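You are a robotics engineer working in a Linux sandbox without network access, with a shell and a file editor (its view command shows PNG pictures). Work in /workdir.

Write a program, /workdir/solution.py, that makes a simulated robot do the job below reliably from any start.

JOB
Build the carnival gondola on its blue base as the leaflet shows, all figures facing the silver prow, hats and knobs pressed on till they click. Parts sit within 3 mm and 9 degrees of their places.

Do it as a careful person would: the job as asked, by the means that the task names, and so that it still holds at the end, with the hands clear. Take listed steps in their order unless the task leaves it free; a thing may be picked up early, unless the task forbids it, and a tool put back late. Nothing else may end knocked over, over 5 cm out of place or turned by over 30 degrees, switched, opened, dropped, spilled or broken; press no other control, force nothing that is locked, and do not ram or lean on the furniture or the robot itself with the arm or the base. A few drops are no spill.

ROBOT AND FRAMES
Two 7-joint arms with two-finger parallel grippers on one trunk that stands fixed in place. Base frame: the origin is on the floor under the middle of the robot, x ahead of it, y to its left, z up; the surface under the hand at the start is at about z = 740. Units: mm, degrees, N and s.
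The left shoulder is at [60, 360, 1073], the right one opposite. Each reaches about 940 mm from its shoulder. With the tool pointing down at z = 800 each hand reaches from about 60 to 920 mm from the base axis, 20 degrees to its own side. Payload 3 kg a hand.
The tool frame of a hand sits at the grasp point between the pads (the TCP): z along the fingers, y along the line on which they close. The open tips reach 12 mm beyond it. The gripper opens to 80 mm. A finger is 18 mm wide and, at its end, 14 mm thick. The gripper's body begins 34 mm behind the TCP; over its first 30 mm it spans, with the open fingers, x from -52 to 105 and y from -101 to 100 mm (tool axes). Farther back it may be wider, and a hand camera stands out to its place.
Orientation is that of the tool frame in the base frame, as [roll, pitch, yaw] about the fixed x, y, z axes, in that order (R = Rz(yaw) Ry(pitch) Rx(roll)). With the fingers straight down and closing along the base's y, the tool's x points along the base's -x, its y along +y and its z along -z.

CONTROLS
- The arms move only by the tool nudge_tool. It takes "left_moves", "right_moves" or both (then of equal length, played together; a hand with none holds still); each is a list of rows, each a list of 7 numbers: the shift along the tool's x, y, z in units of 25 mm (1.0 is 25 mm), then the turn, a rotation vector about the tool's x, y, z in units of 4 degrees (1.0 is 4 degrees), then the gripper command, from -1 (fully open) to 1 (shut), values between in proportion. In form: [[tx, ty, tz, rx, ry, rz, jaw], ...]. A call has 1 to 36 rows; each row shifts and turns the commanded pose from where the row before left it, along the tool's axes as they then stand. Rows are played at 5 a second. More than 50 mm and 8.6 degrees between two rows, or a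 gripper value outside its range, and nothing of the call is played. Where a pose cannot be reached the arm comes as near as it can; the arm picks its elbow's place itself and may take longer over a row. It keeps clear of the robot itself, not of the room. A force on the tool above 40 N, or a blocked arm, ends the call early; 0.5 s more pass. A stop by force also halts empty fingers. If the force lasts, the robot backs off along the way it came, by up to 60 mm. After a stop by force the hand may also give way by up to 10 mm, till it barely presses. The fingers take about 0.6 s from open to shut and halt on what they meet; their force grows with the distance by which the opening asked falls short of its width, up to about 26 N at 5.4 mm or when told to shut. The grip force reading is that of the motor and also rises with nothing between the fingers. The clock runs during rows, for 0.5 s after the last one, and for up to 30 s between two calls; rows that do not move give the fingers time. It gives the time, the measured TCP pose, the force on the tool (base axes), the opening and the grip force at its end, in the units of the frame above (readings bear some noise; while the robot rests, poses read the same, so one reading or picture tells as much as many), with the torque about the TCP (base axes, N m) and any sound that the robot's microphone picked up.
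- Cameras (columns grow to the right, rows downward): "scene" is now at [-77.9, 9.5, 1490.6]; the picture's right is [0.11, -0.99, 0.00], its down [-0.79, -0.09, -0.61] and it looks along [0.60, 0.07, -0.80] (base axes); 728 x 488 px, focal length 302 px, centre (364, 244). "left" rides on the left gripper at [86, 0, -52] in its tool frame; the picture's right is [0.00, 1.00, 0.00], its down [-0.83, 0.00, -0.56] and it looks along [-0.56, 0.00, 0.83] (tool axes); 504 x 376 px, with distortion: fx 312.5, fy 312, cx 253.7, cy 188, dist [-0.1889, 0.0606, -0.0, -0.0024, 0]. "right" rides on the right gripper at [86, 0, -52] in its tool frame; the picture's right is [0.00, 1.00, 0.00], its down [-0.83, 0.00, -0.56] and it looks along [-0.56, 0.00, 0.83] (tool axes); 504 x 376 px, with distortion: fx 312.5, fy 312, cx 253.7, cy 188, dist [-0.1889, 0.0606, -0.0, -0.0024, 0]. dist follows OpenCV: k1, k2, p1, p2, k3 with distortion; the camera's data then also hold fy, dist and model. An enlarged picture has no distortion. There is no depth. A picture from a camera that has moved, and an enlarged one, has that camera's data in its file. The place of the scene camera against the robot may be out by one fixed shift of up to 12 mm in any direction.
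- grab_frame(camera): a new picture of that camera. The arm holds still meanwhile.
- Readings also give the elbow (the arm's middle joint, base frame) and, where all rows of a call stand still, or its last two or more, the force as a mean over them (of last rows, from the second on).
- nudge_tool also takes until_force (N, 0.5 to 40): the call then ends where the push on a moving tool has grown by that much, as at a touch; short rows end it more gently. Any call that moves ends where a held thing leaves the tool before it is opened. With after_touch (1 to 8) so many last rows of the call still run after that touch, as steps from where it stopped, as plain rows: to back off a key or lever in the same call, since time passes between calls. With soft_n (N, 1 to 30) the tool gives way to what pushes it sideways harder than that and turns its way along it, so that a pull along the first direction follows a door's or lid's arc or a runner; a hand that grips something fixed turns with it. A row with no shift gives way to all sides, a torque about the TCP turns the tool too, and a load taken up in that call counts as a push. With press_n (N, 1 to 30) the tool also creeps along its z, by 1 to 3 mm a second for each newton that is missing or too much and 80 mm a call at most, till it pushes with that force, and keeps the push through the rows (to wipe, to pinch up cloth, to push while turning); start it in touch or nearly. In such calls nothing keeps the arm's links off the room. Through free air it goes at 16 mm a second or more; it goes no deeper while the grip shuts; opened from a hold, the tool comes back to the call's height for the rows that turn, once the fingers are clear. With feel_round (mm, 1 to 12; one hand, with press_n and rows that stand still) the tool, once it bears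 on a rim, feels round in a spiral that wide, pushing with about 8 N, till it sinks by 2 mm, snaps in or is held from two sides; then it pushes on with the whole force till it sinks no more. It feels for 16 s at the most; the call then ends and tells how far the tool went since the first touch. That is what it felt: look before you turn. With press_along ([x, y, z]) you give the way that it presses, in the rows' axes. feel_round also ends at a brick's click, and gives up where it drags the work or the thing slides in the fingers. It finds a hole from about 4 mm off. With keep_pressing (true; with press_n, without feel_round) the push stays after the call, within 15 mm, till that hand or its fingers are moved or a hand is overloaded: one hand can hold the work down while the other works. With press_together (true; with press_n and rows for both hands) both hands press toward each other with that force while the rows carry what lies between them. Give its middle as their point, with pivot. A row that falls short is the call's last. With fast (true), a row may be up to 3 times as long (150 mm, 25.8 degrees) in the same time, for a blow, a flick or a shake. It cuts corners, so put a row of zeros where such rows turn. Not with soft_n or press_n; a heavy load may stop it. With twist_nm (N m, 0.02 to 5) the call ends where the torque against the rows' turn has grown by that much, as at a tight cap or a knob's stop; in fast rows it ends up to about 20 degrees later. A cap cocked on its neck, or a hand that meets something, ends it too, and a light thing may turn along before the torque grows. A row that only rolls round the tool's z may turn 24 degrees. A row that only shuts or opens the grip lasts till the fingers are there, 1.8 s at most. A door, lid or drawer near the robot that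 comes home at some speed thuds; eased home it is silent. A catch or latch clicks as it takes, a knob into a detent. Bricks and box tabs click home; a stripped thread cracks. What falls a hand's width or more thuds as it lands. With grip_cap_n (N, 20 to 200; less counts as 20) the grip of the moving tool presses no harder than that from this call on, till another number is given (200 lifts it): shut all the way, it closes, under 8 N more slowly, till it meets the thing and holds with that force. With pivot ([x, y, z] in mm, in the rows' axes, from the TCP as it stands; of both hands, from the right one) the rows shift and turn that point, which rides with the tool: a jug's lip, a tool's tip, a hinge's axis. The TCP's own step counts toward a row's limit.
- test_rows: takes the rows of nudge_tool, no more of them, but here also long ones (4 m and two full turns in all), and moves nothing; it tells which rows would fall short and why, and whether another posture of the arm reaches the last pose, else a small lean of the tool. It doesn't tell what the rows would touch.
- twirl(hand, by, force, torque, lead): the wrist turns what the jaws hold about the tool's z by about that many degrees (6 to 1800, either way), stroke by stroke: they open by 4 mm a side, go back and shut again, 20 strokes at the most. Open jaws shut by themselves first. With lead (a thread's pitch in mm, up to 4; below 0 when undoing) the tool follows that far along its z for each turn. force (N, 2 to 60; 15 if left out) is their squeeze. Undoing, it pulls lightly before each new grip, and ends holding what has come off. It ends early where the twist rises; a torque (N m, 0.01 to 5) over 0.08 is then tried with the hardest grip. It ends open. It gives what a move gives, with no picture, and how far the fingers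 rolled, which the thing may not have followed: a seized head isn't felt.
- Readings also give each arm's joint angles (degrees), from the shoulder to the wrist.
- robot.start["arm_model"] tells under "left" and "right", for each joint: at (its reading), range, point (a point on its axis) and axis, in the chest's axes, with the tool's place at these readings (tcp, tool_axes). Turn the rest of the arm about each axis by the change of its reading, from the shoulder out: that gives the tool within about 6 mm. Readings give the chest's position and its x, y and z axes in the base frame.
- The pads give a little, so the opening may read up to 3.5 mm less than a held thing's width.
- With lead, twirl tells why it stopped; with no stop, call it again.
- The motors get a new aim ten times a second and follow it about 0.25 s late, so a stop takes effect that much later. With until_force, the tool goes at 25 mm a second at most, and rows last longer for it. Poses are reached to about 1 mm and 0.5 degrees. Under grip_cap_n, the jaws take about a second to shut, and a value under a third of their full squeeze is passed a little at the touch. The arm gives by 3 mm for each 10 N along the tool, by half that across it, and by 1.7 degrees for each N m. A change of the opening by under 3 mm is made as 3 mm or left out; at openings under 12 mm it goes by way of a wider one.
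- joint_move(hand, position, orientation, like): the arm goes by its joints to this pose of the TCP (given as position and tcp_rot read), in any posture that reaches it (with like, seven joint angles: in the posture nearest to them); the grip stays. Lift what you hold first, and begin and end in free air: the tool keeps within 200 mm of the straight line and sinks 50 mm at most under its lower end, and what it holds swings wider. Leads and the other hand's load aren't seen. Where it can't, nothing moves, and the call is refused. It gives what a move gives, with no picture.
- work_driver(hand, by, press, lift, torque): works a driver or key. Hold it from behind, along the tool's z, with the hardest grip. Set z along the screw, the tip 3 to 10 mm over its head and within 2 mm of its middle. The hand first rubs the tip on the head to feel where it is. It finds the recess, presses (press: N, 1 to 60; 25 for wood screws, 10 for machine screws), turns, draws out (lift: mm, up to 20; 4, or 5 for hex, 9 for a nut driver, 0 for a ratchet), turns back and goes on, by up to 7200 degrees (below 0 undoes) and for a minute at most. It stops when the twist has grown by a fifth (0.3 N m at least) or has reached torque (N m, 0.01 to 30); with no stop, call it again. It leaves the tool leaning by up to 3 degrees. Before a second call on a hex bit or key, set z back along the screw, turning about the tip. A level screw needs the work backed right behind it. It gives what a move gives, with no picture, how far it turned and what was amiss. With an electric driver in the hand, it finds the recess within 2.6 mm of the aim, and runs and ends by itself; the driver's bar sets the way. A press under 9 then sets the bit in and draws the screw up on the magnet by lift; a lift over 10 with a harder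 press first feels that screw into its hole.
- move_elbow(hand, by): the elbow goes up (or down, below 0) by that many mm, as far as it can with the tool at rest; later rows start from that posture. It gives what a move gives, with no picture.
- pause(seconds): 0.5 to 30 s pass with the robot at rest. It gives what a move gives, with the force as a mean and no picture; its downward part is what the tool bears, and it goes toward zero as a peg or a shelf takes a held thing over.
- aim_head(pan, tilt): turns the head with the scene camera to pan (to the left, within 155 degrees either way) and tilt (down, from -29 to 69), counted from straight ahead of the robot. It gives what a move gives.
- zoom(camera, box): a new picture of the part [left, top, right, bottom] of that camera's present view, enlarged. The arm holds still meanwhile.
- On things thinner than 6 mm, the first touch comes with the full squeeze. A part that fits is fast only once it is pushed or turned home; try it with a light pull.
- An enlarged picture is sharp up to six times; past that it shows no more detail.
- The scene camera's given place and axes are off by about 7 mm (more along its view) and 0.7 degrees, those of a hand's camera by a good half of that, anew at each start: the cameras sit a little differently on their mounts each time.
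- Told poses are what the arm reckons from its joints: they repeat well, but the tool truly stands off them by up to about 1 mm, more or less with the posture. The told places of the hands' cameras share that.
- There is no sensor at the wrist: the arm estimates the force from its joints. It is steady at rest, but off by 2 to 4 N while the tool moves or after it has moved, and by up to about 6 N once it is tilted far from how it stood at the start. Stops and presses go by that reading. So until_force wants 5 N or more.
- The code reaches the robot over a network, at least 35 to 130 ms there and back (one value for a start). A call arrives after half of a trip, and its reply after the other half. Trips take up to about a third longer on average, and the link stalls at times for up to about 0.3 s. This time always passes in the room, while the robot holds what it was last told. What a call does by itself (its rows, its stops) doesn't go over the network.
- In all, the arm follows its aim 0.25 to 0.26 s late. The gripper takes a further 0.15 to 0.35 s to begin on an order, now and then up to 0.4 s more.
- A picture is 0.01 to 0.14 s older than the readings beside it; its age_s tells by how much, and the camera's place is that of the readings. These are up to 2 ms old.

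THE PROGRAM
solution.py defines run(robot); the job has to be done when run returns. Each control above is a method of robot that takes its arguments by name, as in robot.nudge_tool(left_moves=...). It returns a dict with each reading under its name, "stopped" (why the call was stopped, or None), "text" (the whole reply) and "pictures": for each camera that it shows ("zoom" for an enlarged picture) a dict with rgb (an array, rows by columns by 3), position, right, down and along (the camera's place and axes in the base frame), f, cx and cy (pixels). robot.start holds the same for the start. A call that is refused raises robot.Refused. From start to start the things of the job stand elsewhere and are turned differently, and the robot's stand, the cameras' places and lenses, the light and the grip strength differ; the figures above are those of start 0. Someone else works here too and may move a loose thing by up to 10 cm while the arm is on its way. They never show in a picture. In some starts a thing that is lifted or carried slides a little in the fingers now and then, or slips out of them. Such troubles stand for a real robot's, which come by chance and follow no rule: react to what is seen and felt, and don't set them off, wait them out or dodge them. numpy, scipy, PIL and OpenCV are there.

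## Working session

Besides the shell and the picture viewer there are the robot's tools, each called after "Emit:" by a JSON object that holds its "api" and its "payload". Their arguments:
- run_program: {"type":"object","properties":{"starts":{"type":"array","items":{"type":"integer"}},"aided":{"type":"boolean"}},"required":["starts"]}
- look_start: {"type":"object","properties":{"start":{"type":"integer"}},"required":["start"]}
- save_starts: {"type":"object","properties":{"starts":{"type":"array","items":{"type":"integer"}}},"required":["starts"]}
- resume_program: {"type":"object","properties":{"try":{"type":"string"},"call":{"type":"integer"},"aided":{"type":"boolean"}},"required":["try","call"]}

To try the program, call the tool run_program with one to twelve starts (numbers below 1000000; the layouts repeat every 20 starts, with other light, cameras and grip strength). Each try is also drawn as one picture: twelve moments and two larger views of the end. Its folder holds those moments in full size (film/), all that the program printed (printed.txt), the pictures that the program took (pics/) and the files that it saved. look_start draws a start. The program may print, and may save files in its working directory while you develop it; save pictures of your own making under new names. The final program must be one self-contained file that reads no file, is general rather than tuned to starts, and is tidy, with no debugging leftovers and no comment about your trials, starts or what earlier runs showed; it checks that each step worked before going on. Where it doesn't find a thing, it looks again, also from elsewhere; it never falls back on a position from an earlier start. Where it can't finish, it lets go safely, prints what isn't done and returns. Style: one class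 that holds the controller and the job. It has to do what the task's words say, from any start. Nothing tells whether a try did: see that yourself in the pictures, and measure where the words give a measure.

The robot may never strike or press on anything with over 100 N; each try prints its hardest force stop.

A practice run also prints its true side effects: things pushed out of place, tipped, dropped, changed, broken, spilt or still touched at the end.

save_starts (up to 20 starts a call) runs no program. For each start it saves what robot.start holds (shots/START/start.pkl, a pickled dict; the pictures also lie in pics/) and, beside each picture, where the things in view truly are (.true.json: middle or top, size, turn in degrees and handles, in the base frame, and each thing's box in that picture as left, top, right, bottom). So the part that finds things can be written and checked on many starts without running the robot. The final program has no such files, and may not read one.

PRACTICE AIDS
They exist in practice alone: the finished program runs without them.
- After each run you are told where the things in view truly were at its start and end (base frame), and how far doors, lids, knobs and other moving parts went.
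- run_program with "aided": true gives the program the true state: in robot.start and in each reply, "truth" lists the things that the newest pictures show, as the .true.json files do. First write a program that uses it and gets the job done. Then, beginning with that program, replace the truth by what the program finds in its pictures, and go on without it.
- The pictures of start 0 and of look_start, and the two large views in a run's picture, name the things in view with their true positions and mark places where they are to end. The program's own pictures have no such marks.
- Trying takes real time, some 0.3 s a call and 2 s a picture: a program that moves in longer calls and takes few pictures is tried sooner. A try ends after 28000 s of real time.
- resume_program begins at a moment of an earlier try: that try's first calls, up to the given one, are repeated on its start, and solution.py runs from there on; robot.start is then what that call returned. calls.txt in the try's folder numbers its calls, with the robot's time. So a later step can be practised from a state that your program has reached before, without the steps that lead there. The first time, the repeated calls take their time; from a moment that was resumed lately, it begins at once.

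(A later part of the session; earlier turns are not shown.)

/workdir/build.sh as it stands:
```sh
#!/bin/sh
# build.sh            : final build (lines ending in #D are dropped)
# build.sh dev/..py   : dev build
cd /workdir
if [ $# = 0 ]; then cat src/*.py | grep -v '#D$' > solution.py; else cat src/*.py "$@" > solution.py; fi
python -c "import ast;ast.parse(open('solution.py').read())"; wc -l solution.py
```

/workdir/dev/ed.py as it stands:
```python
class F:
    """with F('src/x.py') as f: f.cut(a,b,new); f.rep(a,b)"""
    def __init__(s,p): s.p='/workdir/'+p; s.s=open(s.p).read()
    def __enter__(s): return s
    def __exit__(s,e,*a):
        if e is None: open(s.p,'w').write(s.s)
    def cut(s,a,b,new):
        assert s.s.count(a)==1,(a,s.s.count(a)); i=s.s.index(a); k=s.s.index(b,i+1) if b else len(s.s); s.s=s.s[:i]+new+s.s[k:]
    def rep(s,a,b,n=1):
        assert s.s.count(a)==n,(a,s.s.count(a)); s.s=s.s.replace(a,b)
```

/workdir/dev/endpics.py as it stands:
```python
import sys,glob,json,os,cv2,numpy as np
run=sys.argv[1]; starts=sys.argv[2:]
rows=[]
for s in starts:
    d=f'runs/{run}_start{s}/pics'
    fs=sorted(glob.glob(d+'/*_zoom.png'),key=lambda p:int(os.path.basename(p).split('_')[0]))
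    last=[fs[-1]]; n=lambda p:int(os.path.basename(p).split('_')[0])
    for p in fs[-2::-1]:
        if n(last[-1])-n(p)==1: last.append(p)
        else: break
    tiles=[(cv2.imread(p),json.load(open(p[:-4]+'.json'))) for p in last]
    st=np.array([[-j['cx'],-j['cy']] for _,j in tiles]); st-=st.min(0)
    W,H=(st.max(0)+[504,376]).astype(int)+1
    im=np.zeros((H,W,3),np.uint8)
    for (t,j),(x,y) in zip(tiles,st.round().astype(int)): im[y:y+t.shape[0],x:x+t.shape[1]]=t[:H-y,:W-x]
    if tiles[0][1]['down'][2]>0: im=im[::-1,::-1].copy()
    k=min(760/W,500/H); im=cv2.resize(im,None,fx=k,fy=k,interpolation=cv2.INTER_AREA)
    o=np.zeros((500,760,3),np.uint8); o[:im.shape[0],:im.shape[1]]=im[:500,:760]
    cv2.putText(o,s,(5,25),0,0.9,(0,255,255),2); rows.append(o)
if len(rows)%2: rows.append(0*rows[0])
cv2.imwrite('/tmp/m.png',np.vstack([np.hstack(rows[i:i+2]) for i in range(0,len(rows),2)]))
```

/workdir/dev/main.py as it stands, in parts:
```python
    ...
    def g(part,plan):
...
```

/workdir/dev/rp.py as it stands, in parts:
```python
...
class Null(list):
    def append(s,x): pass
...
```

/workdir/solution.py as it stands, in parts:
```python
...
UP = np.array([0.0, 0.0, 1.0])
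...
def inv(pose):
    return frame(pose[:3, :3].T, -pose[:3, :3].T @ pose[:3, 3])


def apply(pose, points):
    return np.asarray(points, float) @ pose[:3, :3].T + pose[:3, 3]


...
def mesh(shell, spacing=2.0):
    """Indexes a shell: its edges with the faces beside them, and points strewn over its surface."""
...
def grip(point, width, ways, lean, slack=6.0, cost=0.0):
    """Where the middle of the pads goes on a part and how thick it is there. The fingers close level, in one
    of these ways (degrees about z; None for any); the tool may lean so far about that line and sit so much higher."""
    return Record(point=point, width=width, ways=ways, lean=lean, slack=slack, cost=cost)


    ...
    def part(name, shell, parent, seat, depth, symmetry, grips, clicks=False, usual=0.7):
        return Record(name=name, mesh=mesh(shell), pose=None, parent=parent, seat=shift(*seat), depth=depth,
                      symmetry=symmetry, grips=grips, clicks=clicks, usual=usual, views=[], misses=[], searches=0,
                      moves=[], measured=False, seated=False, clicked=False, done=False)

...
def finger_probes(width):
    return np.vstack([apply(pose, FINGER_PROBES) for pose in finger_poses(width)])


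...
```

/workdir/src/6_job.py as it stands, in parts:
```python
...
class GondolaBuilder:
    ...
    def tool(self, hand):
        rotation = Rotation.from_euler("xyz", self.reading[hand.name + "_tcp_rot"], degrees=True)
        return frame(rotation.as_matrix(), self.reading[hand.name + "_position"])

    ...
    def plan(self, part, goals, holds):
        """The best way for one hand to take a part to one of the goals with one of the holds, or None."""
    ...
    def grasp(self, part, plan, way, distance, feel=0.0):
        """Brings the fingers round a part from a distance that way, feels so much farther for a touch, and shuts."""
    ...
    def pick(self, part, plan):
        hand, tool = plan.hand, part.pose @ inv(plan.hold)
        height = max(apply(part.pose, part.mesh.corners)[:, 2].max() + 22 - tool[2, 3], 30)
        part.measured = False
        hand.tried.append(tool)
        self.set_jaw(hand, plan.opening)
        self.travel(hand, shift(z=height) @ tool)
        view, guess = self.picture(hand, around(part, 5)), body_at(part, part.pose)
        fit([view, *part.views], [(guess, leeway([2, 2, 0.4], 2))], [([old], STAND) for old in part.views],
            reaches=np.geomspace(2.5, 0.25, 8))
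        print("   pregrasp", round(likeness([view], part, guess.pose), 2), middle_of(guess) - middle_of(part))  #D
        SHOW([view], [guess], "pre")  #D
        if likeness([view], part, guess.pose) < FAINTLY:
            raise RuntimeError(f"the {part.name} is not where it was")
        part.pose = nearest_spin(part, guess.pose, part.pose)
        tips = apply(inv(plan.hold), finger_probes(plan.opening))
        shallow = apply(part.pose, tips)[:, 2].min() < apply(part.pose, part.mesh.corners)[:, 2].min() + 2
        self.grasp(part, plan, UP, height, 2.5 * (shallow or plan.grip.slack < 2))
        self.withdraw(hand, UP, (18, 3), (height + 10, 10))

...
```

```bash
cd /workdir && sed -n 36,64p runs/037_start280/log.txt | cut -c1-250; sed -n 205,225p runs/037_start280/calls.txt | tr '\n' ';'; ls runs/037_start280/show | head -30; grep -n -B4 -A12 "Trouble" runs/037_start288/log.txt | cut -c1-200 | head -90
```

```text
   pregrasp 1.12 [ 1.02  0.52 -0.44]
   grip 49.6 50 feel 0.0 [-0.07 -0.42 -0.48 -0.02 -0.19 -0.08]
   size_up 1.06 [0.7  0.68 0.88 0.82] moved [ 0.29  0.56  0.19  0.58 -0.04 -0.21] drift [ 0.8   1.64 -0.27] rel [ 0.92  0.73 28.12  0.63 -0.25 -0.03] par [-0.38  0.11 -0.46 -0.03  0.02  0.01]
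   size_up 1.00 [0.72 0.64 0.9  0.84] moved [-0.16 -0.1   0.14 -0.08  0.02  0.07] drift [ 1.07  1.72 -0.51] rel [-0.39  0.04 14.71  0.1   0.24 -0.01] par [-0.53  0.1  -0.42 -0.09  0.04 -0.04]
   in 0.51 [-0.09  0.38 -0.51  0.2  -0.14  0.01] [-1.8, -0.5, 3.3]
   size_up 0.92 [0.7  0.55 0.9  0.84] moved [-0.05  0.13  0.    0.54 -0.2  -0.03] drift [ 0.96  1.69 -0.75] rel [-0.07  0.1   0.2   0.55 -0.14 -0.  ] par [-0.51  0.13 -0.62 -0.1  -0.01 -0.07]
   DONE hull 0.26 0.6 t 305.1
PLAN curl direct left 0.11 24 24 tilts [0, 0] call 165
   pregrasp 1.04 [-1.33  0.24 -0.19]
   grip 4.0 4 feel 0.0 [ 0.16  0.22 -0.53 -0.02  0.15  0.07]
   beside 108
   size_up 1.06 [0.77 0.84 0.77 0.84 0.46 0.75 0.74 0.77] moved [ 0.23  0.29  0.15  0.06  0.22 -0.08] drift [-3.03  0.5  -0.6 ] rel [-0.34  0.65 33.39  0.51  0.34 -0.08] par [ 0.22 -0.69  0.73 -0.52 -0.01 -0.  ]
   size_up 1.04 [0.77 0.87 0.77 0.82 0.46 0.79 0.76 0.77] moved [ 0.2  -0.02 -0.06 -0.01 -0.13 -0.11] drift [-2.39 -0.03 -0.76] rel [ 0.06  0.05 21.21  0.44 -0.09 -0.35] par [ 0.67 -0.9   0.55 -0.97 -0.09  0.15]
   in 0.11 [-0.08  0.05 -0.11  0.06 -0.09  0.35] [-0.3, 1.2, 2.5]
   size_up 0.97 [0.76 0.85 0.74 0.75 0.51 0.82 0.73 0.75] moved [ 0.22  0.1   0.44  0.69  0.62 -0.  ] drift [-2.   -0.05 -0.28] rel [0.18 0.33 0.19 0.96 0.4  0.01] par [ 0.71 -1.12  0.81 -1.24  0.12  0.13]
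   DONE curl 0.44 1.0 t 371.4
PLAN comb direct right 0.02 24 24 tilts [2, 0] call 210
   pregrasp 1.14 [ 0.85 -0.03  0.04]
   # 217 nudge_tool ['stopped in row 1 (right hand): the force on the tool passed its limit at 40 N (the readings are from after the stop); the commanded pose is now the measured one']
   grip 4.0 4 feel 0.0 [-0.62 -0.9  -0.14 -0.3  -0.09 -0.13]
   size_up 0.97 [0.85 0.88 0.55 0.8  0.63 0.69 0.72 0.78] moved [-0.33  0.52 -1.67 -0.22  0.33  0.17] drift [-1.45  0.09 -0.47] rel [-1.21  0.85 32.33  0.48  0.27  0.36] par [ 0.5  -0.32 -0.32 -0.65  0.23 -0.09]
   size_up 1.03 [0.86 0.89 0.64 0.79 0.6  0.76 0.74 0.8 ] moved [-0.39 -0.   -0.15 -0.02  0.02 -0.03] drift [-0.6   0.62 -0.2 ] rel [-0.03  0.42 21.33  0.27  0.12 -0.1 ] par [ 0.34 -0.4  -0.07 -0.96  0.31 -0.15]
   in 0.15 [-0.03 -0.56 -0.11  0.27 -0.22  0.1 ] [-0.8, -0.3, 3.2]
   size_up 0.89 [0.78 0.83 0.51 0.69 0.59 0.78 0.7  0.82] moved [-0.27  0.93  0.38  0.79  1.55 -0.  ] drift [-0.08  0.81 -0.07] rel [-0.77  0.51  0.58  0.83  1.53 -0.08] par [ 0.84  0.02 -0.28 -1.    0.32 -0.08]
   DONE comb 0.42 1.7 t 419.1
PLAN seat direct left 2.63 59 53 tilts [23, 7] call 244
   pregrasp 1.1 [ 0.18  0.3  -1.27]
   grip 33.1 33 feel 0.0 [ 0.63  0.64 -0.44  0.02  0.12 -0.03]
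   size_up 1.03 [0.79 0.8  0.68 0.77 0.5  0.58 0.64 0.63] moved [-0.92  0.66  1.05 -0.05  0.09  0.03] drift [-1.11 -1.03 -0.  ] rel [-1.69  1.16 37.64  0.74  0.05  0.02] par [ 0.84 -0.94  0.01 -0.72  0.08  0.24]
205 370.1 s nudge_tool;206 371.4 s pause;207 371.5 s zoom;208 371.6 s zoom;209 371.8 s zoom;210 372.0 s zoom;211 376.2 s nudge_tool;212 379.6 s joint_move;213 380.4 s nudge_tool;214 381.7 s pause;215 381.8 s zoom;216 385.0 s nudge_tool;217 386.2 s nudge_tool;218 388.6 s nudge_tool;219 390.0 s nudge_tool;220 391.0 s joint_move;221 392.3 s joint_move;222 393.1 s nudge_tool;223 394.4 s nudge_tool;224 397.4 s joint_move;225 399.2 s nudge_tool;001_hull.png
002_hull.png
003_hull.png
004_hull.png
005_curl.png
006_curl.png
007_curl.png
008_curl.png
009_comb.png
010_comb.png
011_comb.png
012_comb.png
013_seat.png
014_seat.png
015_seat.png
016_seat.png
017_lantern.png
018_lantern.png
019_lantern.png
020_lantern.png
021_gondolier.png
022_gondolier.png
023_gondolier.png
024_gondolier.png
025_lady.png
026_lady.png
027_lady.png
028_lady.png
029_gentleman.png
030_gentleman.png
46-PLAN hull direct left 0.17 70 70 tilts [1, 0] call 264
47-   pregrasp 1.1 [ 0.37 -0.27  0.08]
48-   grip 49.7 50 feel 0.0 [ 0.21 -0.13  0.23  0.11 -0.14  0.19]
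49-   # 274 nudge_tool ['stopped in row 10 (left hand): the held thing left the tool; the commanded pose is now the measured one']
50:Trouble: stopped in row 10 (left hand): the held thing left the tool; the commanded pose is now the measured one
51:Trouble: the hull slipped out of the fingers
52-   spot hull [0.05 1.03]
53-   inspect hull 2 0.71 [394.76 -20.65 750.44  -1.03   0.28 -89.69] 
54-   inspect hull 3 0.81 [394.81 -20.75 749.9   -0.58   0.3  -89.75] 
55-PLAN hull direct right 0.17 70 70 tilts [1, 0] call 302
56-   pregrasp 0.94 [-0.09  0.61 -0.15]
57-   grip 49.5 50 feel 0.0 [ 0.72  0.63 -0.47  0.01  0.1  -0.06]
58-   size_up 0.93 [0.59 0.6  0.84 0.8 ] moved [ 0.23 -0.51  0.69  0.67  0.02  0.04] drift [-0.21  0.28 -0.02] rel [ 0.6  -0.58 27.72  0.65 -0.03 -0.08] par [-0.02 -0.35  0.83 -0.08 -0.04  0.08]
59-   size_up 0.84 [0.6  0.63 0.87 0.79] moved [ 0.21  0.07 -0.3  -0.12 -0.01  0.  ] drift [-0.33  0.22 -0.  ] rel [ 0.24 -0.39 15.41 -0.01 -0.06 -0.09] par [ 0.02 -0.25  0.85 -0.05 -0.02  0.1 ]
60-   in -0.09 [-0.09  0.47  0.09 -0.01  0.06  0.09] [1.0, 0.7, 0.2]
61-   size_up 0.72 [0.56 0.6  0.83 0.82] moved [ 0.04 -0.43  0.01 -0.16 -0.07 -0.09] drift [-0.25  0.57  0.05] rel [ 0.3  -0.36  0.06 -0.18 -0.05 -0.08] par [-0.24 -0.32  0.8  -0.04 -0.04  0.08]
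62-   DONE hull 0.41 0.2 t 687.1
63-PLAN curl direct left 0.04 24 24 tilts [0, 0] call 332
--
173-PLAN first knob haul right 4.18 22 34 tilts [0, 0] call 790
174-   pregrasp 1.14 [-1.56 -0.57  1.55]
175-   grip 13.2 14 feel 0.0 [-0.02  0.35 -0.46  0.09  0.17  0.19]
176-   # 806 joint_move ['heard: thud', 'stopped (right hand): the held thing left the tool; the commanded pose is now the measured one']
177:Trouble: the first knob slipped out of the fingers
178-   base [533.36 -20.21 764.31  -0.    -0.   -89.99] [0.67 0.68]
179-   spot first knob [0.02 0.76]
180-   inspect first knob 2 1.1 [ 345.67   61.06  756.45  -30.73 -106.18 -102.57] 
181-PLAN first knob direct right 3.22 34 34 tilts [45, 45] call 830
182-   pregrasp 1.08 [ 0.12 -0.21  1.33]
183-   grip 13.2 14 feel 2.5 [ 2.02 -0.37 -2.36 -0.11 -0.14  0.11]
184-   size_up 1.01 [0.76 0.82 0.65 0.57] moved [-0.97 -0.43 -0.36 -1.71  1.35  0.07] drift [-1.47 -0.76 -0.34] rel [-0.66 -0.05 25.31 -2.24  0.75  0.  ] par [-0.11  0.2   0.26  0.58 -0.17 -0.24]
185-   size_up 0.99 [0.8  0.77 0.77 0.61] moved [ 0.33  0.35  0.41  0.14  0.09 -0.97] drift [-1.38 -0.48 -0.62] rel [ 0.7   0.66 13.36  0.01  0.92  0.  ] par [-0.2   0.13 -0.06 -0.14 -0.84 -0.86]
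186-   in 1.44 [-0.73 -0.16 -1.22  0.16 -0.33 -0.3 ] [0.6, 0.8, 4.5]
187-   size_up 1.03 [0.84 0.66 0.67 0.62] moved [ 0.01 -0.07  1.38  0.18  0.27 -0.86] drift [-1.47 -0.35 -0.7 ] rel [ 0.21 -0.07  1.28  0.29  0.22  0.  ] par [-0.3   0.31  0.04 -0.15 -0.71  0.  ]
188-   DONE first knob 1.31 0.4 t 1505.8
189-   touch right [-0.05 -0.3  -0.77 -0.    0.1   0.2 ] [-0.4, 0.7, 2.8]
```

```bash
cd /workdir && python - <<'E'
import glob,re,collections
S=collections.defaultdict(list)
for d in sorted(glob.glob('runs/0[23]*/log.txt')):
    if int(d[5:8])<24: continue
    L=open(d).read().split('\n'); idx=[i for i,l in enumerate(L) if l.startswith('PLAN')]+[len(L)]
    for a,b in zip(idx,idx[1:]):
        m=re.match(r'PLAN (.*) (direct|haul|upright|clear|handover) ',L[a]); 
        if not m: continue
        blk=L[a:b]; g=[l.split() for l in blk if l.startswith('   grip')]
        tr=[l for l in blk if l.startswith('Trouble') and 'SABOT' not in l]
        out='ok' if not tr else 'slip' if any('slipped' in t for t in tr) else 'missed' if 'missed' in tr[0] else 'met' if 'met some' in tr[0] else 'other'
        name='knob' if 'knob' in m[1] else 'figure' if m[1] in('lady','gentleman','gondolier') else 'pole' if 'pole' in m[1] else m[1]
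        key=(name,m[2],g[0][2] if g and name=='knob' else '')
        S[key].append(out)
for k in sorted(S): print(k,dict(collections.Counter(S[k])))
E
grep -n -B8 -A3 "Trouble" runs/037_start260/log.txt | cut -c1-200
```

```text
('black hat', 'clear', '') {'slip': 1}
('black hat', 'direct', '') {'ok': 55, 'slip': 3, 'other': 1}
('black hat', 'handover', '') {'ok': 2}
('comb', 'clear', '') {'ok': 1}
('comb', 'direct', '') {'ok': 70, 'other': 1}
('comb', 'handover', '') {'missed': 2, 'ok': 6}
('comb', 'haul', '') {'ok': 1}
('curl', 'direct', '') {'ok': 69, 'slip': 1}
('curl', 'haul', '') {'ok': 1}
('figure', 'direct', '') {'ok': 177, 'slip': 10, 'other': 3}
('figure', 'haul', '') {'ok': 4}
('figure', 'upright', '') {'ok': 15, 'slip': 2}
('hull', 'direct', '') {'ok': 74, 'other': 7, 'slip': 3}
('hull', 'haul', '') {'ok': 1}
('knob', 'direct', '') {'other': 21}
('knob', 'direct', '14') {'ok': 114, 'slip': 5, 'other': 4}
('knob', 'haul', '') {'other': 2, 'met': 1}
('knob', 'haul', '14') {'ok': 15, 'other': 1, 'slip': 2}
('knob', 'haul', '16') {'ok': 5}
('knob', 'haul', '17') {'ok': 14, 'slip': 1}
('knob', 'haul', '18') {'ok': 10}
('knob', 'haul', '19') {'ok': 10}
('lantern', 'direct', '') {'ok': 64, 'other': 2, 'slip': 2, 'met': 1}
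('lantern', 'handover', '') {'other': 1}
('lantern', 'haul', '') {'ok': 1}
('oar', 'direct', '') {'ok': 58}
('pole', 'direct', '') {'ok': 131, 'slip': 4, 'other': 1}
('pole', 'handover', '') {'ok': 1, 'other': 1}
('pole', 'haul', '') {'ok': 4}
('seat', 'direct', '') {'ok': 69, 'other': 3}
('seat', 'handover', '') {'ok': 1}
('seat', 'haul', '') {'ok': 2}
('seat', 'upright', '') {'ok': 3, 'other': 1}
('straw hat', 'direct', '') {'ok': 59, 'slip': 1}
145-   in 0.2 [-0.27  0.22 -0.2  -0.01 -0.06 -0.22] [-0.3, 1.0, 0.2]
146-   size_up 0.90 [0.55 0.72 0.56 0.6  0.82 0.92 0.79 0.87] moved [0.06 0.26 0.22 0.07 0.02 2.5 ] drift [ 1.86  2.38 -1.36] rel [ 0.24  0.12 -0.42  0.07 -0.09  0.  ] par [-0.7   0.28  1.28 -0.15  0.
147-   DONE blue pole 0.45 0.1 t 1014.4
148-PLAN first knob direct right 4.38 22 34 tilts [37, 52] call 611
149-   pregrasp 1.16 [-1.01 -0.37  1.36]
150-   # 617 nudge_tool ["stopped in row 13 (right hand): the force on the tool changed by as much as was asked; the commanded pose now lies on the row's line, as far along as the tool got"]
151-   grip 13.1 14 feel 2.5 [ 1.81 -0.23 -2.25  0.13 -0.29 -0.04]
152-   # 626 joint_move ['heard: thud', 'stopped (right hand): the held thing left the tool; the commanded pose is now the measured one']
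153:Trouble: the first knob slipped out of the fingers
154-   base [534.28  30.59 763.73  -0.     0.   -89.95] [0.69 0.73]
155-   spot first knob [0.02 0.42 0.17 0.41 0.2  0.14 0.1  0.26 0.19 0.05 0.13]
156-   inspect first knob 2 1.11 [ 541.35 -213.72  756.46   96.17   17.8    70.25] 
```

```bash
cd /workdir && cat > /tmp/p.py <<'E'
exec(open('/workdir/dev/ed.py').read())
with F('src/6_job.py') as f:
    f.rep('''        height = max(apply(part.pose, part.mesh.corners)[:, 2].max() + 22 - tool[2, 3], 30)
''','''        levels = apply(part.pose, part.mesh.corners)[:, 2]
        height = max(levels.max() + 22 - tool[2, 3], 30)
        near_ground = apply(tool, finger_probes(plan.opening))[:, 2].min() < levels.min() + 2
''')
    f.rep('''        tips = apply(inv(plan.hold), finger_probes(plan.opening))
        shallow = apply(part.pose, tips)[:, 2].min() < apply(part.pose, part.mesh.corners)[:, 2].min() + 2
        self.grasp(part, plan, UP, height, 2.5 * (shallow or plan.grip.slack < 2))
''','''        self.grasp(part, plan, UP, height, feel=2.5 * (near_ground or plan.grip.slack < 2))
''')
E
python /tmp/p.py && ./build.sh && python dev/unused.py; awk 'length>120' solution.py; diff dev/final_034.py solution.py; grep -n "print(\|open(\|#D" solution.py; cp solution.py dev/final_038.py; python -c "
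import ast;ast.parse(open('solution.py').read())"; head -24 solution.py
```

```text
2230 solution.py
stored only ['patch_pose']
undefined []
[(2109, '            print("Trouble:", trouble)'), (2143, '        print("Not in place: " + ", ".join(missing) if missing else "The gondola is built.")')]
1852,1853c1852,1853
<     def grasp(self, part, plan, way, distance):
<         """Brings the fingers round a part from a distance that way, and shuts them."""
---
>     def grasp(self, part, plan, way, distance, feel=0.0):
>         """Brings the fingers round a part from a distance that way, feels so much farther for a touch, and shuts."""
1855d1854
<         feel = 2.5 * (plan.grip.slack < 2)
1859c1858
<             if gap(hand.aim, tool)[0] > 3 + feel:
---
>             if gap(hand.aim, tool)[0] > 3 + 1.8 * feel:
1874c1873,1875
<         height = max(apply(part.pose, part.mesh.corners)[:, 2].max() + 22 - tool[2, 3], 30)
---
>         levels = apply(part.pose, part.mesh.corners)[:, 2]
>         height = max(levels.max() + 22 - tool[2, 3], 30)
>         near_ground = apply(tool, finger_probes(plan.opening))[:, 2].min() < levels.min() + 2
1885c1886
<         self.grasp(part, plan, UP, height)
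---
>         self.grasp(part, plan, UP, height, feel=2.5 * (near_ground or plan.grip.slack < 2))
1957a1959,1967
>     def carry(self, hand, goal):
>         """Takes a part to a pose over the base, from the side if it would else pass along the hull's narrow well."""
>         way = apply(inv(self.base.pose), np.linspace(hand.aim[:3, 3], goal[:3, 3], 100))
>         over_well = np.all(np.abs(way[:, :2] - [0, -8]) < [55, 25], axis=1).mean() * gap(hand.aim, goal)[0]
>         beside = shift(*-90 * self.base.pose[:3, 1]) @ goal
>         if over_well > 60 and self.route(hand, beside):
>             self.travel(hand, beside)
>         self.travel(hand, goal)
> 
1969c1979
<         self.travel(hand, above(part.depth + 20))
---
>         self.carry(hand, above(part.depth + 20))
2109:            print("Trouble:", trouble)
2143:        print("Not in place: " + ", ".join(missing) if missing else "The gondola is built.")
"""Builds the carnival gondola with two arms.

Every part has a mesh. Parts are found, and measured in the fingers and over their seats, by fitting
these meshes to the edges in the pictures. Poses are 4 x 4 matrices, lengths are in mm. A part's frame
has its origin at the middle of its foot, z up and x toward the prow.
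"""
import copy
import functools
import itertools
from types import SimpleNamespace as Record

import cv2
import numpy as np
from scipy.linalg import block_diag
from scipy.spatial import ConvexHull, KDTree
from scipy.spatial.transform import Rotation

# ---------------------------------------------------------------------------------------- geometry

UP = np.array([0.0, 0.0, 1.0])


def unit(v):
    v = np.asarray(v, float)
```

Emit:
{"api": "run_program", "payload": {"starts": [301,303,305,306,310,313,314,315,316,317]}}

```text
start 301: the program ran to its end; ended at 1284 s after 767 calls; force stops 0; side effects: none; picture: runs/038_start301/film.png
truly, at the start (base frame, mm): gondola hull middle [446.0, -120.0, 773.0], turned -90.0 degrees; red seat middle [587.0, 309.0, 767.0], turned 125.0 degrees; pink lady figure middle [679.0, 96.0, 765.0], turned 124.0 degrees; purple gentleman figure middle [404.0, 81.0, 776.0], turned 56.0 degrees; striped gondolier figure middle [462.0, 245.0, 776.0], turned -105.0 degrees; silver prow comb middle [633.0, -369.0, 793.0], turned -90.0 degrees; gold stern curl middle [573.0, -360.0, 783.0], turned -90.0 degrees; wooden oar middle [513.0, -379.0, 797.0], turned -90.0 degrees; little lantern middle [485.0, -339.0, 775.0], turned 131.0 degrees; red striped pole middle [583.0, -465.0, 810.0], turned -90.0 degrees; blue striped pole middle [518.0, -465.0, 810.0], turned -90.0 degrees; straw hat middle [404.0, 140.0, 756.0], turned -14.0 degrees; black hat middle [583.0, 229.0, 757.0], turned -90.0 degrees; gold knob middle [596.0, -369.0, 758.0], turned 5.0 degrees; gold knob middle [606.0, -404.0, 758.0], turned -26.0 degrees; canal base middle [583.0, -120.0, 763.0], turned -90.0 degrees
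truly, at the end (base frame, mm): gondola hull middle [575.0, -120.0, 789.0], turned -90.0 degrees; red seat middle [575.0, -83.0, 796.0], turned -90.0 degrees; pink lady figure middle [575.0, -86.0, 812.0], turned -90.0 degrees; purple gentleman figure middle [575.0, -148.0, 800.0], turned -89.0 degrees; striped gondolier figure middle [575.0, -40.0, 823.0], turned -90.0 degrees; silver prow comb middle [575.0, -248.0, 827.0], turned -90.0 degrees; gold stern curl middle [574.0, -2.0, 817.0], turned -90.0 degrees; wooden oar middle [537.0, -7.0, 796.0], turned -90.0 degrees; little lantern middle [576.0, -205.0, 807.0], turned 90.0 degrees; red striped pole middle [630.0, -84.0, 809.0], turned -53.0 degrees; blue striped pole middle [630.0, -160.0, 809.0], turned -63.0 degrees; straw hat middle [575.0, -40.0, 847.0], turned -30.0 degrees; black hat middle [575.0, -152.0, 825.0], turned -90.0 degrees; gold knob middle [630.0, -84.0, 868.0], turned -91.0 degrees
The gondola is built.

start 303: the program ran to its end; ended at 1294 s after 867 calls; force stops 0; side effects: none; picture: runs/038_start303/film.png
truly, at the start (base frame, mm): gondola hull middle [396.0, 30.0, 773.0], turned -90.0 degrees; red seat middle [653.0, 357.0, 755.0], turned 134.0 degrees; pink lady figure middle [608.0, 283.0, 776.0], turned 97.0 degrees; purple gentleman figure middle [452.0, 313.0, 776.0], turned -73.0 degrees; striped gondolier figure middle [532.0, 461.0, 765.0], turned 27.0 degrees; silver prow comb middle [583.0, -220.0, 793.0], turned -90.0 degrees; gold stern curl middle [523.0, -211.0, 783.0], turned -90.0 degrees; wooden oar middle [463.0, -230.0, 797.0], turned -90.0 degrees; little lantern middle [560.0, -247.0, 775.0], turned -72.0 degrees; red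 striped pole middle [533.0, -315.0, 810.0], turned -90.0 degrees; blue striped pole middle [468.0, -315.0, 810.0], turned -90.0 degrees; straw hat middle [324.0, 204.0, 756.0], turned -28.0 degrees; black hat middle [533.0, 379.0, 757.0], turned -90.0 degrees; gold knob middle [494.0, -239.0, 758.0], turned -106.0 degrees; gold knob middle [508.0, -309.0, 758.0], turned -34.0 degrees; canal base middle [533.0, 30.0, 763.0], turned -90.0 degrees
truly, at the end (base frame, mm): gondola hull middle [525.0, 30.0, 789.0], turned -90.0 degrees; red seat middle [525.0, 67.0, 796.0], turned -90.0 degrees; pink lady figure middle [525.0, 64.0, 812.0], turned -89.0 degrees; purple gentleman figure middle [525.0, 2.0, 800.0], turned -90.0 degrees; striped gondolier figure middle [526.0, 110.0, 823.0], turned -92.0 degrees; silver prow comb middle [524.0, -98.0, 827.0], turned -90.0 degrees; gold stern curl middle [526.0, 148.0, 817.0], turned -90.0 degrees; wooden oar middle [488.0, 143.0, 796.0], turned -90.0 degrees; little lantern middle [525.0, -55.0, 807.0], turned -1.0 degrees; red striped pole middle [580.0, 65.0, 809.0], turned -55.0 degrees; blue striped pole middle [580.0, -10.0, 809.0], turned -70.0 degrees; straw hat middle [526.0, 110.0, 847.0], turned -58.0 degrees; black hat middle [525.0, -1.0, 825.0], turned -90.0 degrees; gold knob middle [580.0, 65.0, 868.0], turned 96.0 degrees; gold knob middle [580.0, -10.0, 868.0], turned 67.0 degrees; red tape gun middle [487.0, -736.0, 769.0], turned 10.0 degrees
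Trouble: the black hat slipped out of the fingers
The gondola is built.

start 305: the program ran to its end; ended at 1205 s after 734 calls; force stops 0; side effects: none; picture: runs/038_start305/film.png
truly, at the start (base frame, mm): gondola hull middle [396.0, 30.0, 773.0], turned -90.0 degrees; red seat middle [421.0, 310.0, 772.0], turned 38.0 degrees; pink lady figure middle [464.0, 439.0, 776.0], turned 169.0 degrees; purple gentleman figure middle [383.0, 253.0, 776.0], turned -87.0 degrees; striped gondolier figure middle [652.0, 387.0, 749.0], turned -90.0 degrees; silver prow comb middle [583.0, -219.0, 793.0], turned -90.0 degrees; gold stern curl middle [523.0, -210.0, 783.0], turned -90.0 degrees; wooden oar middle [463.0, -229.0, 797.0], turned -90.0 degrees; little lantern middle [551.0, -246.0, 775.0], turned 88.0 degrees; red striped pole middle [533.0, -315.0, 810.0], turned -90.0 degrees; blue striped pole middle [468.0, -315.0, 810.0], turned -90.0 degrees; straw hat middle [684.0, 266.0, 745.0], turned 42.0 degrees; black hat middle [533.0, 379.0, 757.0], turned -90.0 degrees; gold knob middle [428.0, -189.0, 758.0], turned 66.0 degrees; gold knob middle [499.0, -268.0, 758.0], turned 84.0 degrees; canal base middle [533.0, 30.0, 763.0], turned -90.0 degrees
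truly, at the end (base frame, mm): gondola hull middle [525.0, 30.0, 789.0], turned -90.0 degrees; red seat middle [525.0, 67.0, 796.0], turned -90.0 degrees; pink lady figure middle [525.0, 65.0, 812.0], turned -90.0 degrees; purple gentleman figure middle [525.0, 2.0, 800.0], turned -90.0 degrees; striped gondolier figure middle [525.0, 110.0, 823.0], turned -90.0 degrees; silver prow comb middle [525.0, -98.0, 827.0], turned -90.0 degrees; gold stern curl middle [525.0, 148.0, 817.0], turned -90.0 degrees; wooden oar middle [487.0, 143.0, 796.0], turned -90.0 degrees; little lantern middle [525.0, -55.0, 807.0], turned -179.0 degrees; red striped pole middle [580.0, 65.0, 809.0], turned -50.0 degrees; blue striped pole middle [581.0, -10.0, 809.0], turned -63.0 degrees; straw hat middle [525.0, 110.0, 847.0], turned 29.0 degrees; black hat middle [525.0, -1.0, 826.0], turned -90.0 degrees; gold knob middle [580.0, 65.0, 868.0], turned -57.0 degrees; red tape gun middle [487.0, -736.0, 769.0], turned 10.0 degrees; brown carton left bottom flap middle [408.0, -910.0, 748.0], turned to 0.0 degrees (shut 90.0, open 0.0)
truly, parts that move: brown carton left bottom flap turns from 90 (shut) to 0 (open) degrees: 0 at the start, 0 to 0 on the way, 0 at the end
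The gondola is built.

start 306: the program ran to its end; ended at 1093 s after 689 calls; force stops 0; side effects: none; picture: runs/038_start306/film.png
truly, at the start (base frame, mm): gondola hull middle [396.0, -20.0, 773.0], turned -90.0 degrees; red seat middle [444.0, 381.0, 772.0], turned -106.0 degrees; pink lady figure middle [310.0, 5.0, 776.0], turned 9.0 degrees; purple gentleman figure middle [616.0, 248.0, 776.0], turned 65.0 degrees; striped gondolier figure middle [339.0, 230.0, 776.0], turned 103.0 degrees; silver prow comb middle [583.0, -269.0, 793.0], turned -90.0 degrees; gold stern curl middle [523.0, -260.0, 783.0], turned -90.0 degrees; wooden oar middle [463.0, -279.0, 797.0], turned -90.0 degrees; little lantern middle [672.0, -302.0, 764.0], turned -153.0 degrees; red striped pole middle [533.0, -365.0, 810.0], turned -90.0 degrees; blue striped pole middle [468.0, -365.0, 810.0], turned -90.0 degrees; straw hat middle [705.0, 313.0, 745.0], turned -136.0 degrees; black hat middle [533.0, 329.0, 757.0], turned -90.0 degrees; gold knob middle [433.0, -362.0, 758.0], turned 169.0 degrees; canal base middle [533.0, -20.0, 763.0], turned -90.0 degrees; gondola work board middle [458.0, -20.0, 754.0], turned -90.0 degrees
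truly, at the end (base frame, mm): gondola hull middle [525.0, -20.0, 789.0], turned -90.0 degrees; red seat middle [526.0, 16.0, 796.0], turned -90.0 degrees; pink lady figure middle [526.0, 13.0, 812.0], turned -90.0 degrees; purple gentleman figure middle [525.0, -48.0, 800.0], turned -90.0 degrees; striped gondolier figure middle [526.0, 60.0, 823.0], turned -89.0 degrees; silver prow comb middle [525.0, -149.0, 827.0], turned -90.0 degrees; gold stern curl middle [525.0, 98.0, 817.0], turned -90.0 degrees; wooden oar middle [487.0, 93.0, 797.0], turned -90.0 degrees; little lantern middle [525.0, -106.0, 807.0], turned -90.0 degrees; red striped pole middle [580.0, 15.0, 809.0], turned -66.0 degrees; blue striped pole middle [580.0, -60.0, 809.0], turned -55.0 degrees; straw hat middle [526.0, 60.0, 848.0], turned -149.0 degrees; black hat middle [525.0, -52.0, 825.0], turned -91.0 degrees; gold knob middle [580.0, 15.0, 868.0], turned 6.0 degrees; red tape gun middle [487.0, -786.0, 769.0], turned 10.0 degrees
The gondola is built.

start 310: the program ran to its end; ended at 1173 s after 744 calls; force stops 0; side effects: none; picture: runs/038_start310/film.png
truly, at the start (base frame, mm): gondola hull middle [552.0, -52.0, 773.0], turned -84.0 degrees; red seat middle [726.0, 200.0, 772.0], turned -117.0 degrees; pink lady figure middle [489.0, -107.0, 776.0], turned -88.0 degrees; purple gentleman figure middle [572.0, 307.0, 776.0], turned -21.0 degrees; striped gondolier figure middle [780.0, 161.0, 765.0], turned 117.0 degrees; silver prow comb middle [733.0, -319.0, 793.0], turned -90.0 degrees; gold stern curl middle [673.0, -310.0, 783.0], turned -90.0 degrees; wooden oar middle [613.0, -329.0, 797.0], turned -90.0 degrees; little lantern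 middle [756.0, -417.0, 775.0], turned -55.0 degrees; red striped pole middle [683.0, -415.0, 810.0], turned -90.0 degrees; blue striped pole middle [618.0, -415.0, 810.0], turned -90.0 degrees; straw hat middle [764.0, 267.0, 756.0], turned -21.0 degrees; black hat middle [683.0, 279.0, 757.0], turned -90.0 degrees; gold knob middle [766.0, -365.0, 758.0], turned 39.0 degrees; gold knob middle [669.0, -388.0, 758.0], turned -19.0 degrees; gondola work board middle [608.0, -70.0, 754.0], turned -90.0 degrees
truly, at the end (base frame, mm): gondola hull middle [675.0, -69.0, 789.0], turned -90.0 degrees; red seat middle [675.0, -33.0, 796.0], turned -89.0 degrees; pink lady figure middle [675.0, -36.0, 812.0], turned -90.0 degrees; purple gentleman figure middle [676.0, -98.0, 800.0], turned -91.0 degrees; striped gondolier figure middle [675.0, 10.0, 823.0], turned -89.0 degrees; silver prow comb middle [676.0, -198.0, 827.0], turned -90.0 degrees; gold stern curl middle [675.0, 49.0, 817.0], turned -90.0 degrees; wooden oar middle [637.0, 43.0, 796.0], turned -90.0 degrees; little lantern middle [676.0, -155.0, 807.0], turned 0.0 degrees; red striped pole middle [730.0, -35.0, 809.0], turned -68.0 degrees; blue striped pole middle [730.0, -109.0, 809.0], turned -82.0 degrees; straw hat middle [675.0, 10.0, 847.0], turned -33.0 degrees; black hat middle [675.0, -101.0, 826.0], turned -93.0 degrees; gold knob middle [730.0, -35.0, 868.0], turned 74.0 degrees
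The gondola is built.

start 313: the program ran to its end; ended at 1079 s after 724 calls; force stops 0; side effects: none; picture: runs/038_start313/film.png
truly, at the start (base frame, mm): gondola hull middle [396.0, -20.0, 773.0], turned -90.0 degrees; red seat middle [402.0, 204.0, 772.0], turned 144.0 degrees; pink lady figure middle [594.0, 317.0, 776.0], turned 42.0 degrees; purple gentleman figure middle [668.0, 209.0, 765.0], turned -21.0 degrees; striped gondolier figure middle [416.0, 277.0, 776.0], turned -83.0 degrees; silver prow comb middle [583.0, -269.0, 793.0], turned -90.0 degrees; gold stern curl middle [523.0, -260.0, 783.0], turned -90.0 degrees; wooden oar middle [463.0, -279.0, 797.0], turned -90.0 degrees; little lantern middle [630.0, -332.0, 764.0], turned -131.0 degrees; red striped pole middle [533.0, -365.0, 810.0], turned -90.0 degrees; blue striped pole middle [468.0, -365.0, 810.0], turned -90.0 degrees; straw hat middle [587.0, 366.0, 756.0], turned -59.0 degrees; black hat middle [533.0, 329.0, 757.0], turned -90.0 degrees; gold knob middle [426.0, -340.0, 758.0], turned 156.0 degrees; gold knob middle [371.0, -251.0, 758.0], turned -16.0 degrees; canal base middle [533.0, -20.0, 763.0], turned -90.0 degrees
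truly, at the end (base frame, mm): gondola hull middle [525.0, -20.0, 789.0], turned -90.0 degrees; red seat middle [525.0, 16.0, 796.0], turned -90.0 degrees; pink lady figure middle [525.0, 14.0, 812.0], turned -90.0 degrees; purple gentleman figure middle [525.0, -49.0, 800.0], turned -90.0 degrees; striped gondolier figure middle [525.0, 60.0, 823.0], turned -89.0 degrees; silver prow comb middle [524.0, -149.0, 827.0], turned -90.0 degrees; gold stern curl middle [525.0, 98.0, 817.0], turned -90.0 degrees; wooden oar middle [487.0, 93.0, 796.0], turned -90.0 degrees; little lantern middle [524.0, -106.0, 807.0], turned -90.0 degrees; red striped pole middle [580.0, 15.0, 809.0], turned -57.0 degrees; blue striped pole middle [580.0, -60.0, 809.0], turned -64.0 degrees; straw hat middle [525.0, 60.0, 847.0], turned -84.0 degrees; black hat middle [525.0, -52.0, 825.0], turned -90.0 degrees; gold knob middle [580.0, 15.0, 868.0], turned 35.0 degrees; gold knob middle [580.0, -60.0, 868.0], turned -71.0 degrees; red tape gun middle [487.0, -786.0, 769.0], turned 10.0 degrees
Trouble: the seat is not where it was
The gondola is built.

start 314: the program ran to its end; ended at 1306 s after 841 calls; force stops 0; side effects: none; picture: runs/038_start314/film.png
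truly, at the start (base frame, mm): gondola hull middle [496.0, -70.0, 773.0], turned -90.0 degrees; red seat middle [660.0, 363.0, 761.0], turned 122.0 degrees; pink lady figure middle [576.0, 336.0, 776.0], turned -46.0 degrees; purple gentleman figure middle [551.0, 269.0, 776.0], turned 9.0 degrees; striped gondolier figure middle [686.0, 156.0, 776.0], turned -113.0 degrees; silver prow comb middle [683.0, -319.0, 793.0], turned -90.0 degrees; gold stern curl middle [623.0, -310.0, 783.0], turned -90.0 degrees; wooden oar middle [563.0, -329.0, 797.0], turned -90.0 degrees; little lantern middle [751.0, -419.0, 764.0], turned -78.0 degrees; red striped pole middle [633.0, -415.0, 810.0], turned -90.0 degrees; blue striped pole middle [568.0, -415.0, 810.0], turned -90.0 degrees; straw hat middle [826.0, 247.0, 745.0], turned 108.0 degrees; black hat middle [633.0, 279.0, 757.0], turned -90.0 degrees; gold knob middle [612.0, -362.0, 758.0], turned 14.0 degrees; gold knob middle [516.0, -289.0, 758.0], turned -2.0 degrees; gondola work board middle [558.0, -70.0, 754.0], turned -90.0 degrees
truly, at the end (base frame, mm): gondola hull middle [625.0, -69.0, 789.0], turned -90.0 degrees; red seat middle [626.0, -33.0, 796.0], turned -90.0 degrees; pink lady figure middle [626.0, -36.0, 812.0], turned -91.0 degrees; purple gentleman figure middle [625.0, -98.0, 800.0], turned -90.0 degrees; striped gondolier figure middle [626.0, 11.0, 823.0], turned -90.0 degrees; silver prow comb middle [624.0, -198.0, 827.0], turned -90.0 degrees; gold stern curl middle [626.0, 49.0, 817.0], turned -90.0 degrees; wooden oar middle [588.0, 43.0, 796.0], turned -90.0 degrees; little lantern middle [625.0, -155.0, 807.0], turned 0.0 degrees; red striped pole middle [681.0, -35.0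, 809.0], turned -56.0 degrees; blue striped pole middle [680.0, -110.0, 809.0], turned -80.0 degrees; straw hat middle [626.0, 11.0, 847.0], turned 96.0 degrees; black hat middle [625.0, -102.0, 826.0], turned -91.0 degrees; gold knob middle [681.0, -35.0, 869.0], turned -50.0 degrees
Trouble: the hull is not where it was
Trouble: the oar does not go in
The gondola is built.

start 315: the program ran to its end; ended at 1205 s after 724 calls; force stops 0; side effects: none; picture: runs/038_start315/film.png
truly, at the start (base frame, mm): gondola hull middle [404.0, 42.0, 773.0], turned 93.0 degrees; red seat middle [634.0, 244.0, 768.0], turned -125.0 degrees; pink lady figure middle [480.0, 409.0, 765.0], turned 33.0 degrees; purple gentleman figure middle [310.0, 4.0, 776.0], turned -133.0 degrees; striped gondolier figure middle [327.0, 162.0, 776.0], turned -71.0 degrees; silver prow comb middle [583.0, -269.0, 793.0], turned -90.0 degrees; gold stern curl middle [523.0, -260.0, 783.0], turned -90.0 degrees; wooden oar middle [463.0, -279.0, 797.0], turned -90.0 degrees; little lantern middle [648.0, -308.0, 764.0], turned 161.0 degrees; red striped pole middle [533.0, -365.0, 810.0], turned -90.0 degrees; blue striped pole middle [468.0, -365.0, 810.0], turned -90.0 degrees; straw hat middle [434.0, 320.0, 756.0], turned 101.0 degrees; black hat middle [533.0, 329.0, 757.0], turned -90.0 degrees; gold knob middle [370.0, -320.0, 758.0], turned 13.0 degrees; gold knob middle [530.0, -307.0, 758.0], turned 35.0 degrees; canal base middle [533.0, -20.0, 763.0], turned -90.0 degrees
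truly, at the end (base frame, mm): gondola hull middle [525.0, -18.0, 789.0], turned -90.0 degrees; red seat middle [525.0, 18.0, 796.0], turned -90.0 degrees; pink lady figure middle [525.0, 15.0, 812.0], turned -90.0 degrees; purple gentleman figure middle [525.0, -46.0, 800.0], turned -91.0 degrees; striped gondolier figure middle [525.0, 62.0, 823.0], turned -90.0 degrees; silver prow comb middle [525.0, -147.0, 827.0], turned -90.0 degrees; gold stern curl middle [525.0, 100.0, 817.0], turned -90.0 degrees; wooden oar middle [487.0, 94.0, 796.0], turned -90.0 degrees; little lantern middle [526.0, -104.0, 807.0], turned -180.0 degrees; red striped pole middle [580.0, 16.0, 809.0], turned -60.0 degrees; blue striped pole middle [580.0, -59.0, 809.0], turned -65.0 degrees; straw hat middle [525.0, 62.0, 847.0], turned 71.0 degrees; black hat middle [525.0, -50.0, 825.0], turned -92.0 degrees; gold knob middle [580.0, -59.0, 868.0], turned -86.0 degrees; gold knob middle [580.0, 16.0, 868.0], turned -59.0 degrees; red tape gun middle [487.0, -786.0, 769.0], turned 10.0 degrees
The gondola is built.

start 316: the program ran to its end; ended at 1372 s after 861 calls; force stops 0; side effects: none; picture: runs/038_start316/film.png
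truly, at the start (base frame, mm): gondola hull middle [396.0, -70.0, 773.0], turned -90.0 degrees; red seat middle [659.0, 144.0, 761.0], turned -64.0 degrees; pink lady figure middle [327.0, -63.0, 776.0], turned -6.0 degrees; purple gentleman figure middle [364.0, 161.0, 776.0], turned 153.0 degrees; striped gondolier figure middle [432.0, 240.0, 776.0], turned -83.0 degrees; silver prow comb middle [583.0, -319.0, 793.0], turned -90.0 degrees; gold stern curl middle [523.0, -310.0, 783.0], turned -90.0 degrees; wooden oar middle [463.0, -329.0, 797.0], turned -90.0 degrees; little lantern middle [436.0, -410.0, 775.0], turned -23.0 degrees; red striped pole middle [533.0, -415.0, 810.0], turned -90.0 degrees; blue striped pole middle [468.0, -415.0, 810.0], turned -90.0 degrees; straw hat middle [362.0, 117.0, 756.0], turned -135.0 degrees; black hat middle [533.0, 279.0, 757.0], turned -90.0 degrees; gold knob middle [562.0, -311.0, 758.0], turned -89.0 degrees; gold knob middle [563.0, -381.0, 758.0], turned 95.0 degrees; canal base middle [533.0, -70.0, 763.0], turned -90.0 degrees
truly, at the end (base frame, mm): gondola hull middle [525.0, -70.0, 789.0], turned -90.0 degrees; red seat middle [525.0, -33.0, 796.0], turned -90.0 degrees; pink lady figure middle [525.0, -36.0, 812.0], turned -89.0 degrees; purple gentleman figure middle [525.0, -98.0, 800.0], turned -90.0 degrees; striped gondolier figure middle [525.0, 10.0, 823.0], turned -90.0 degrees; silver prow comb middle [525.0, -198.0, 827.0], turned -90.0 degrees; gold stern curl middle [525.0, 48.0, 817.0], turned -88.0 degrees; wooden oar middle [487.0, 43.0, 796.0], turned -90.0 degrees; little lantern middle [525.0, -155.0, 807.0], turned 180.0 degrees; red striped pole middle [580.0, -35.0, 809.0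], turned -49.0 degrees; blue striped pole middle [580.0, -110.0, 809.0], turned -44.0 degrees; straw hat middle [525.0, 10.0, 847.0], turned -147.0 degrees; black hat middle [522.0, -96.0, 825.0], turned 149.0 degrees; gold knob middle [580.0, -35.0, 868.0], turned 98.0 degrees; gold knob middle [580.0, -110.0, 868.0], turned -87.0 degrees; red tape gun middle [487.0, -836.0, 769.0], turned 10.0 degrees
Trouble: the lantern slipped out of the fingers
Trouble: the black hat slipped out of the fingers
The gondola is built.

start 317: the program ran to its end; ended at 1134 s after 755 calls; force stops 0; side effects: none; picture: runs/038_start317/film.png
truly, at the start (base frame, mm): gondola hull middle [396.0, -20.0, 773.0], turned -90.0 degrees; red seat middle [392.0, 278.0, 772.0], turned 26.0 degrees; pink lady figure middle [606.0, 221.0, 776.0], turned 152.0 degrees; purple gentleman figure middle [340.0, 122.0, 776.0], turned -110.0 degrees; striped gondolier figure middle [455.0, 266.0, 776.0], turned -78.0 degrees; silver prow comb middle [583.0, -269.0, 793.0], turned -90.0 degrees; gold stern curl middle [523.0, -260.0, 783.0], turned -90.0 degrees; wooden oar middle [463.0, -279.0, 797.0], turned -90.0 degrees; little lantern middle [615.0, -350.0, 775.0], turned 101.0 degrees; red striped pole middle [533.0, -365.0, 810.0], turned -90.0 degrees; blue striped pole middle [468.0, -365.0, 810.0], turned -90.0 degrees; straw hat middle [471.0, 354.0, 756.0], turned 103.0 degrees; black hat middle [533.0, 329.0, 757.0], turned -90.0 degrees; gold knob middle [527.0, -332.0, 758.0], turned 37.0 degrees; gold knob middle [564.0, -357.0, 758.0], turned -83.0 degrees; canal base middle [533.0, -20.0, 763.0], turned -90.0 degrees
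truly, at the end (base frame, mm): gondola hull middle [525.0, -20.0, 789.0], turned -90.0 degrees; red seat middle [525.0, 17.0, 796.0], turned -90.0 degrees; pink lady figure middle [524.0, 13.0, 812.0], turned -90.0 degrees; purple gentleman figure middle [525.0, -48.0, 800.0], turned -91.0 degrees; striped gondolier figure middle [525.0, 60.0, 823.0], turned -90.0 degrees; silver prow comb middle [525.0, -148.0, 827.0], turned -90.0 degrees; gold stern curl middle [525.0, 98.0, 817.0], turned -89.0 degrees; wooden oar middle [487.0, 93.0, 796.0], turned -90.0 degrees; little lantern middle [525.0, -105.0, 807.0], turned 0.0 degrees; red striped pole middle [580.0, 15.0, 809.0], turned -57.0 degrees; blue striped pole middle [580.0, -60.0, 809.0], turned -73.0 degrees; straw hat middle [525.0, 60.0, 847.0], turned 75.0 degrees; black hat middle [524.0, -51.0, 826.0], turned -91.0 degrees; gold knob middle [580.0, 15.0, 868.0], turned -38.0 degrees; red tape gun middle [487.0, -786.0, 769.0], turned 10.0 degrees
The gondola is built.
```

```bash
cd /workdir; python dev/endpics.py 038 301 305 306 310 314 317 && cp /tmp/m.png /tmp/m1.png && python dev/endpics.py 038 303 313 315 316 && cp /tmp/m.png /tmp/m2.png
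```

```text
(no output)
```

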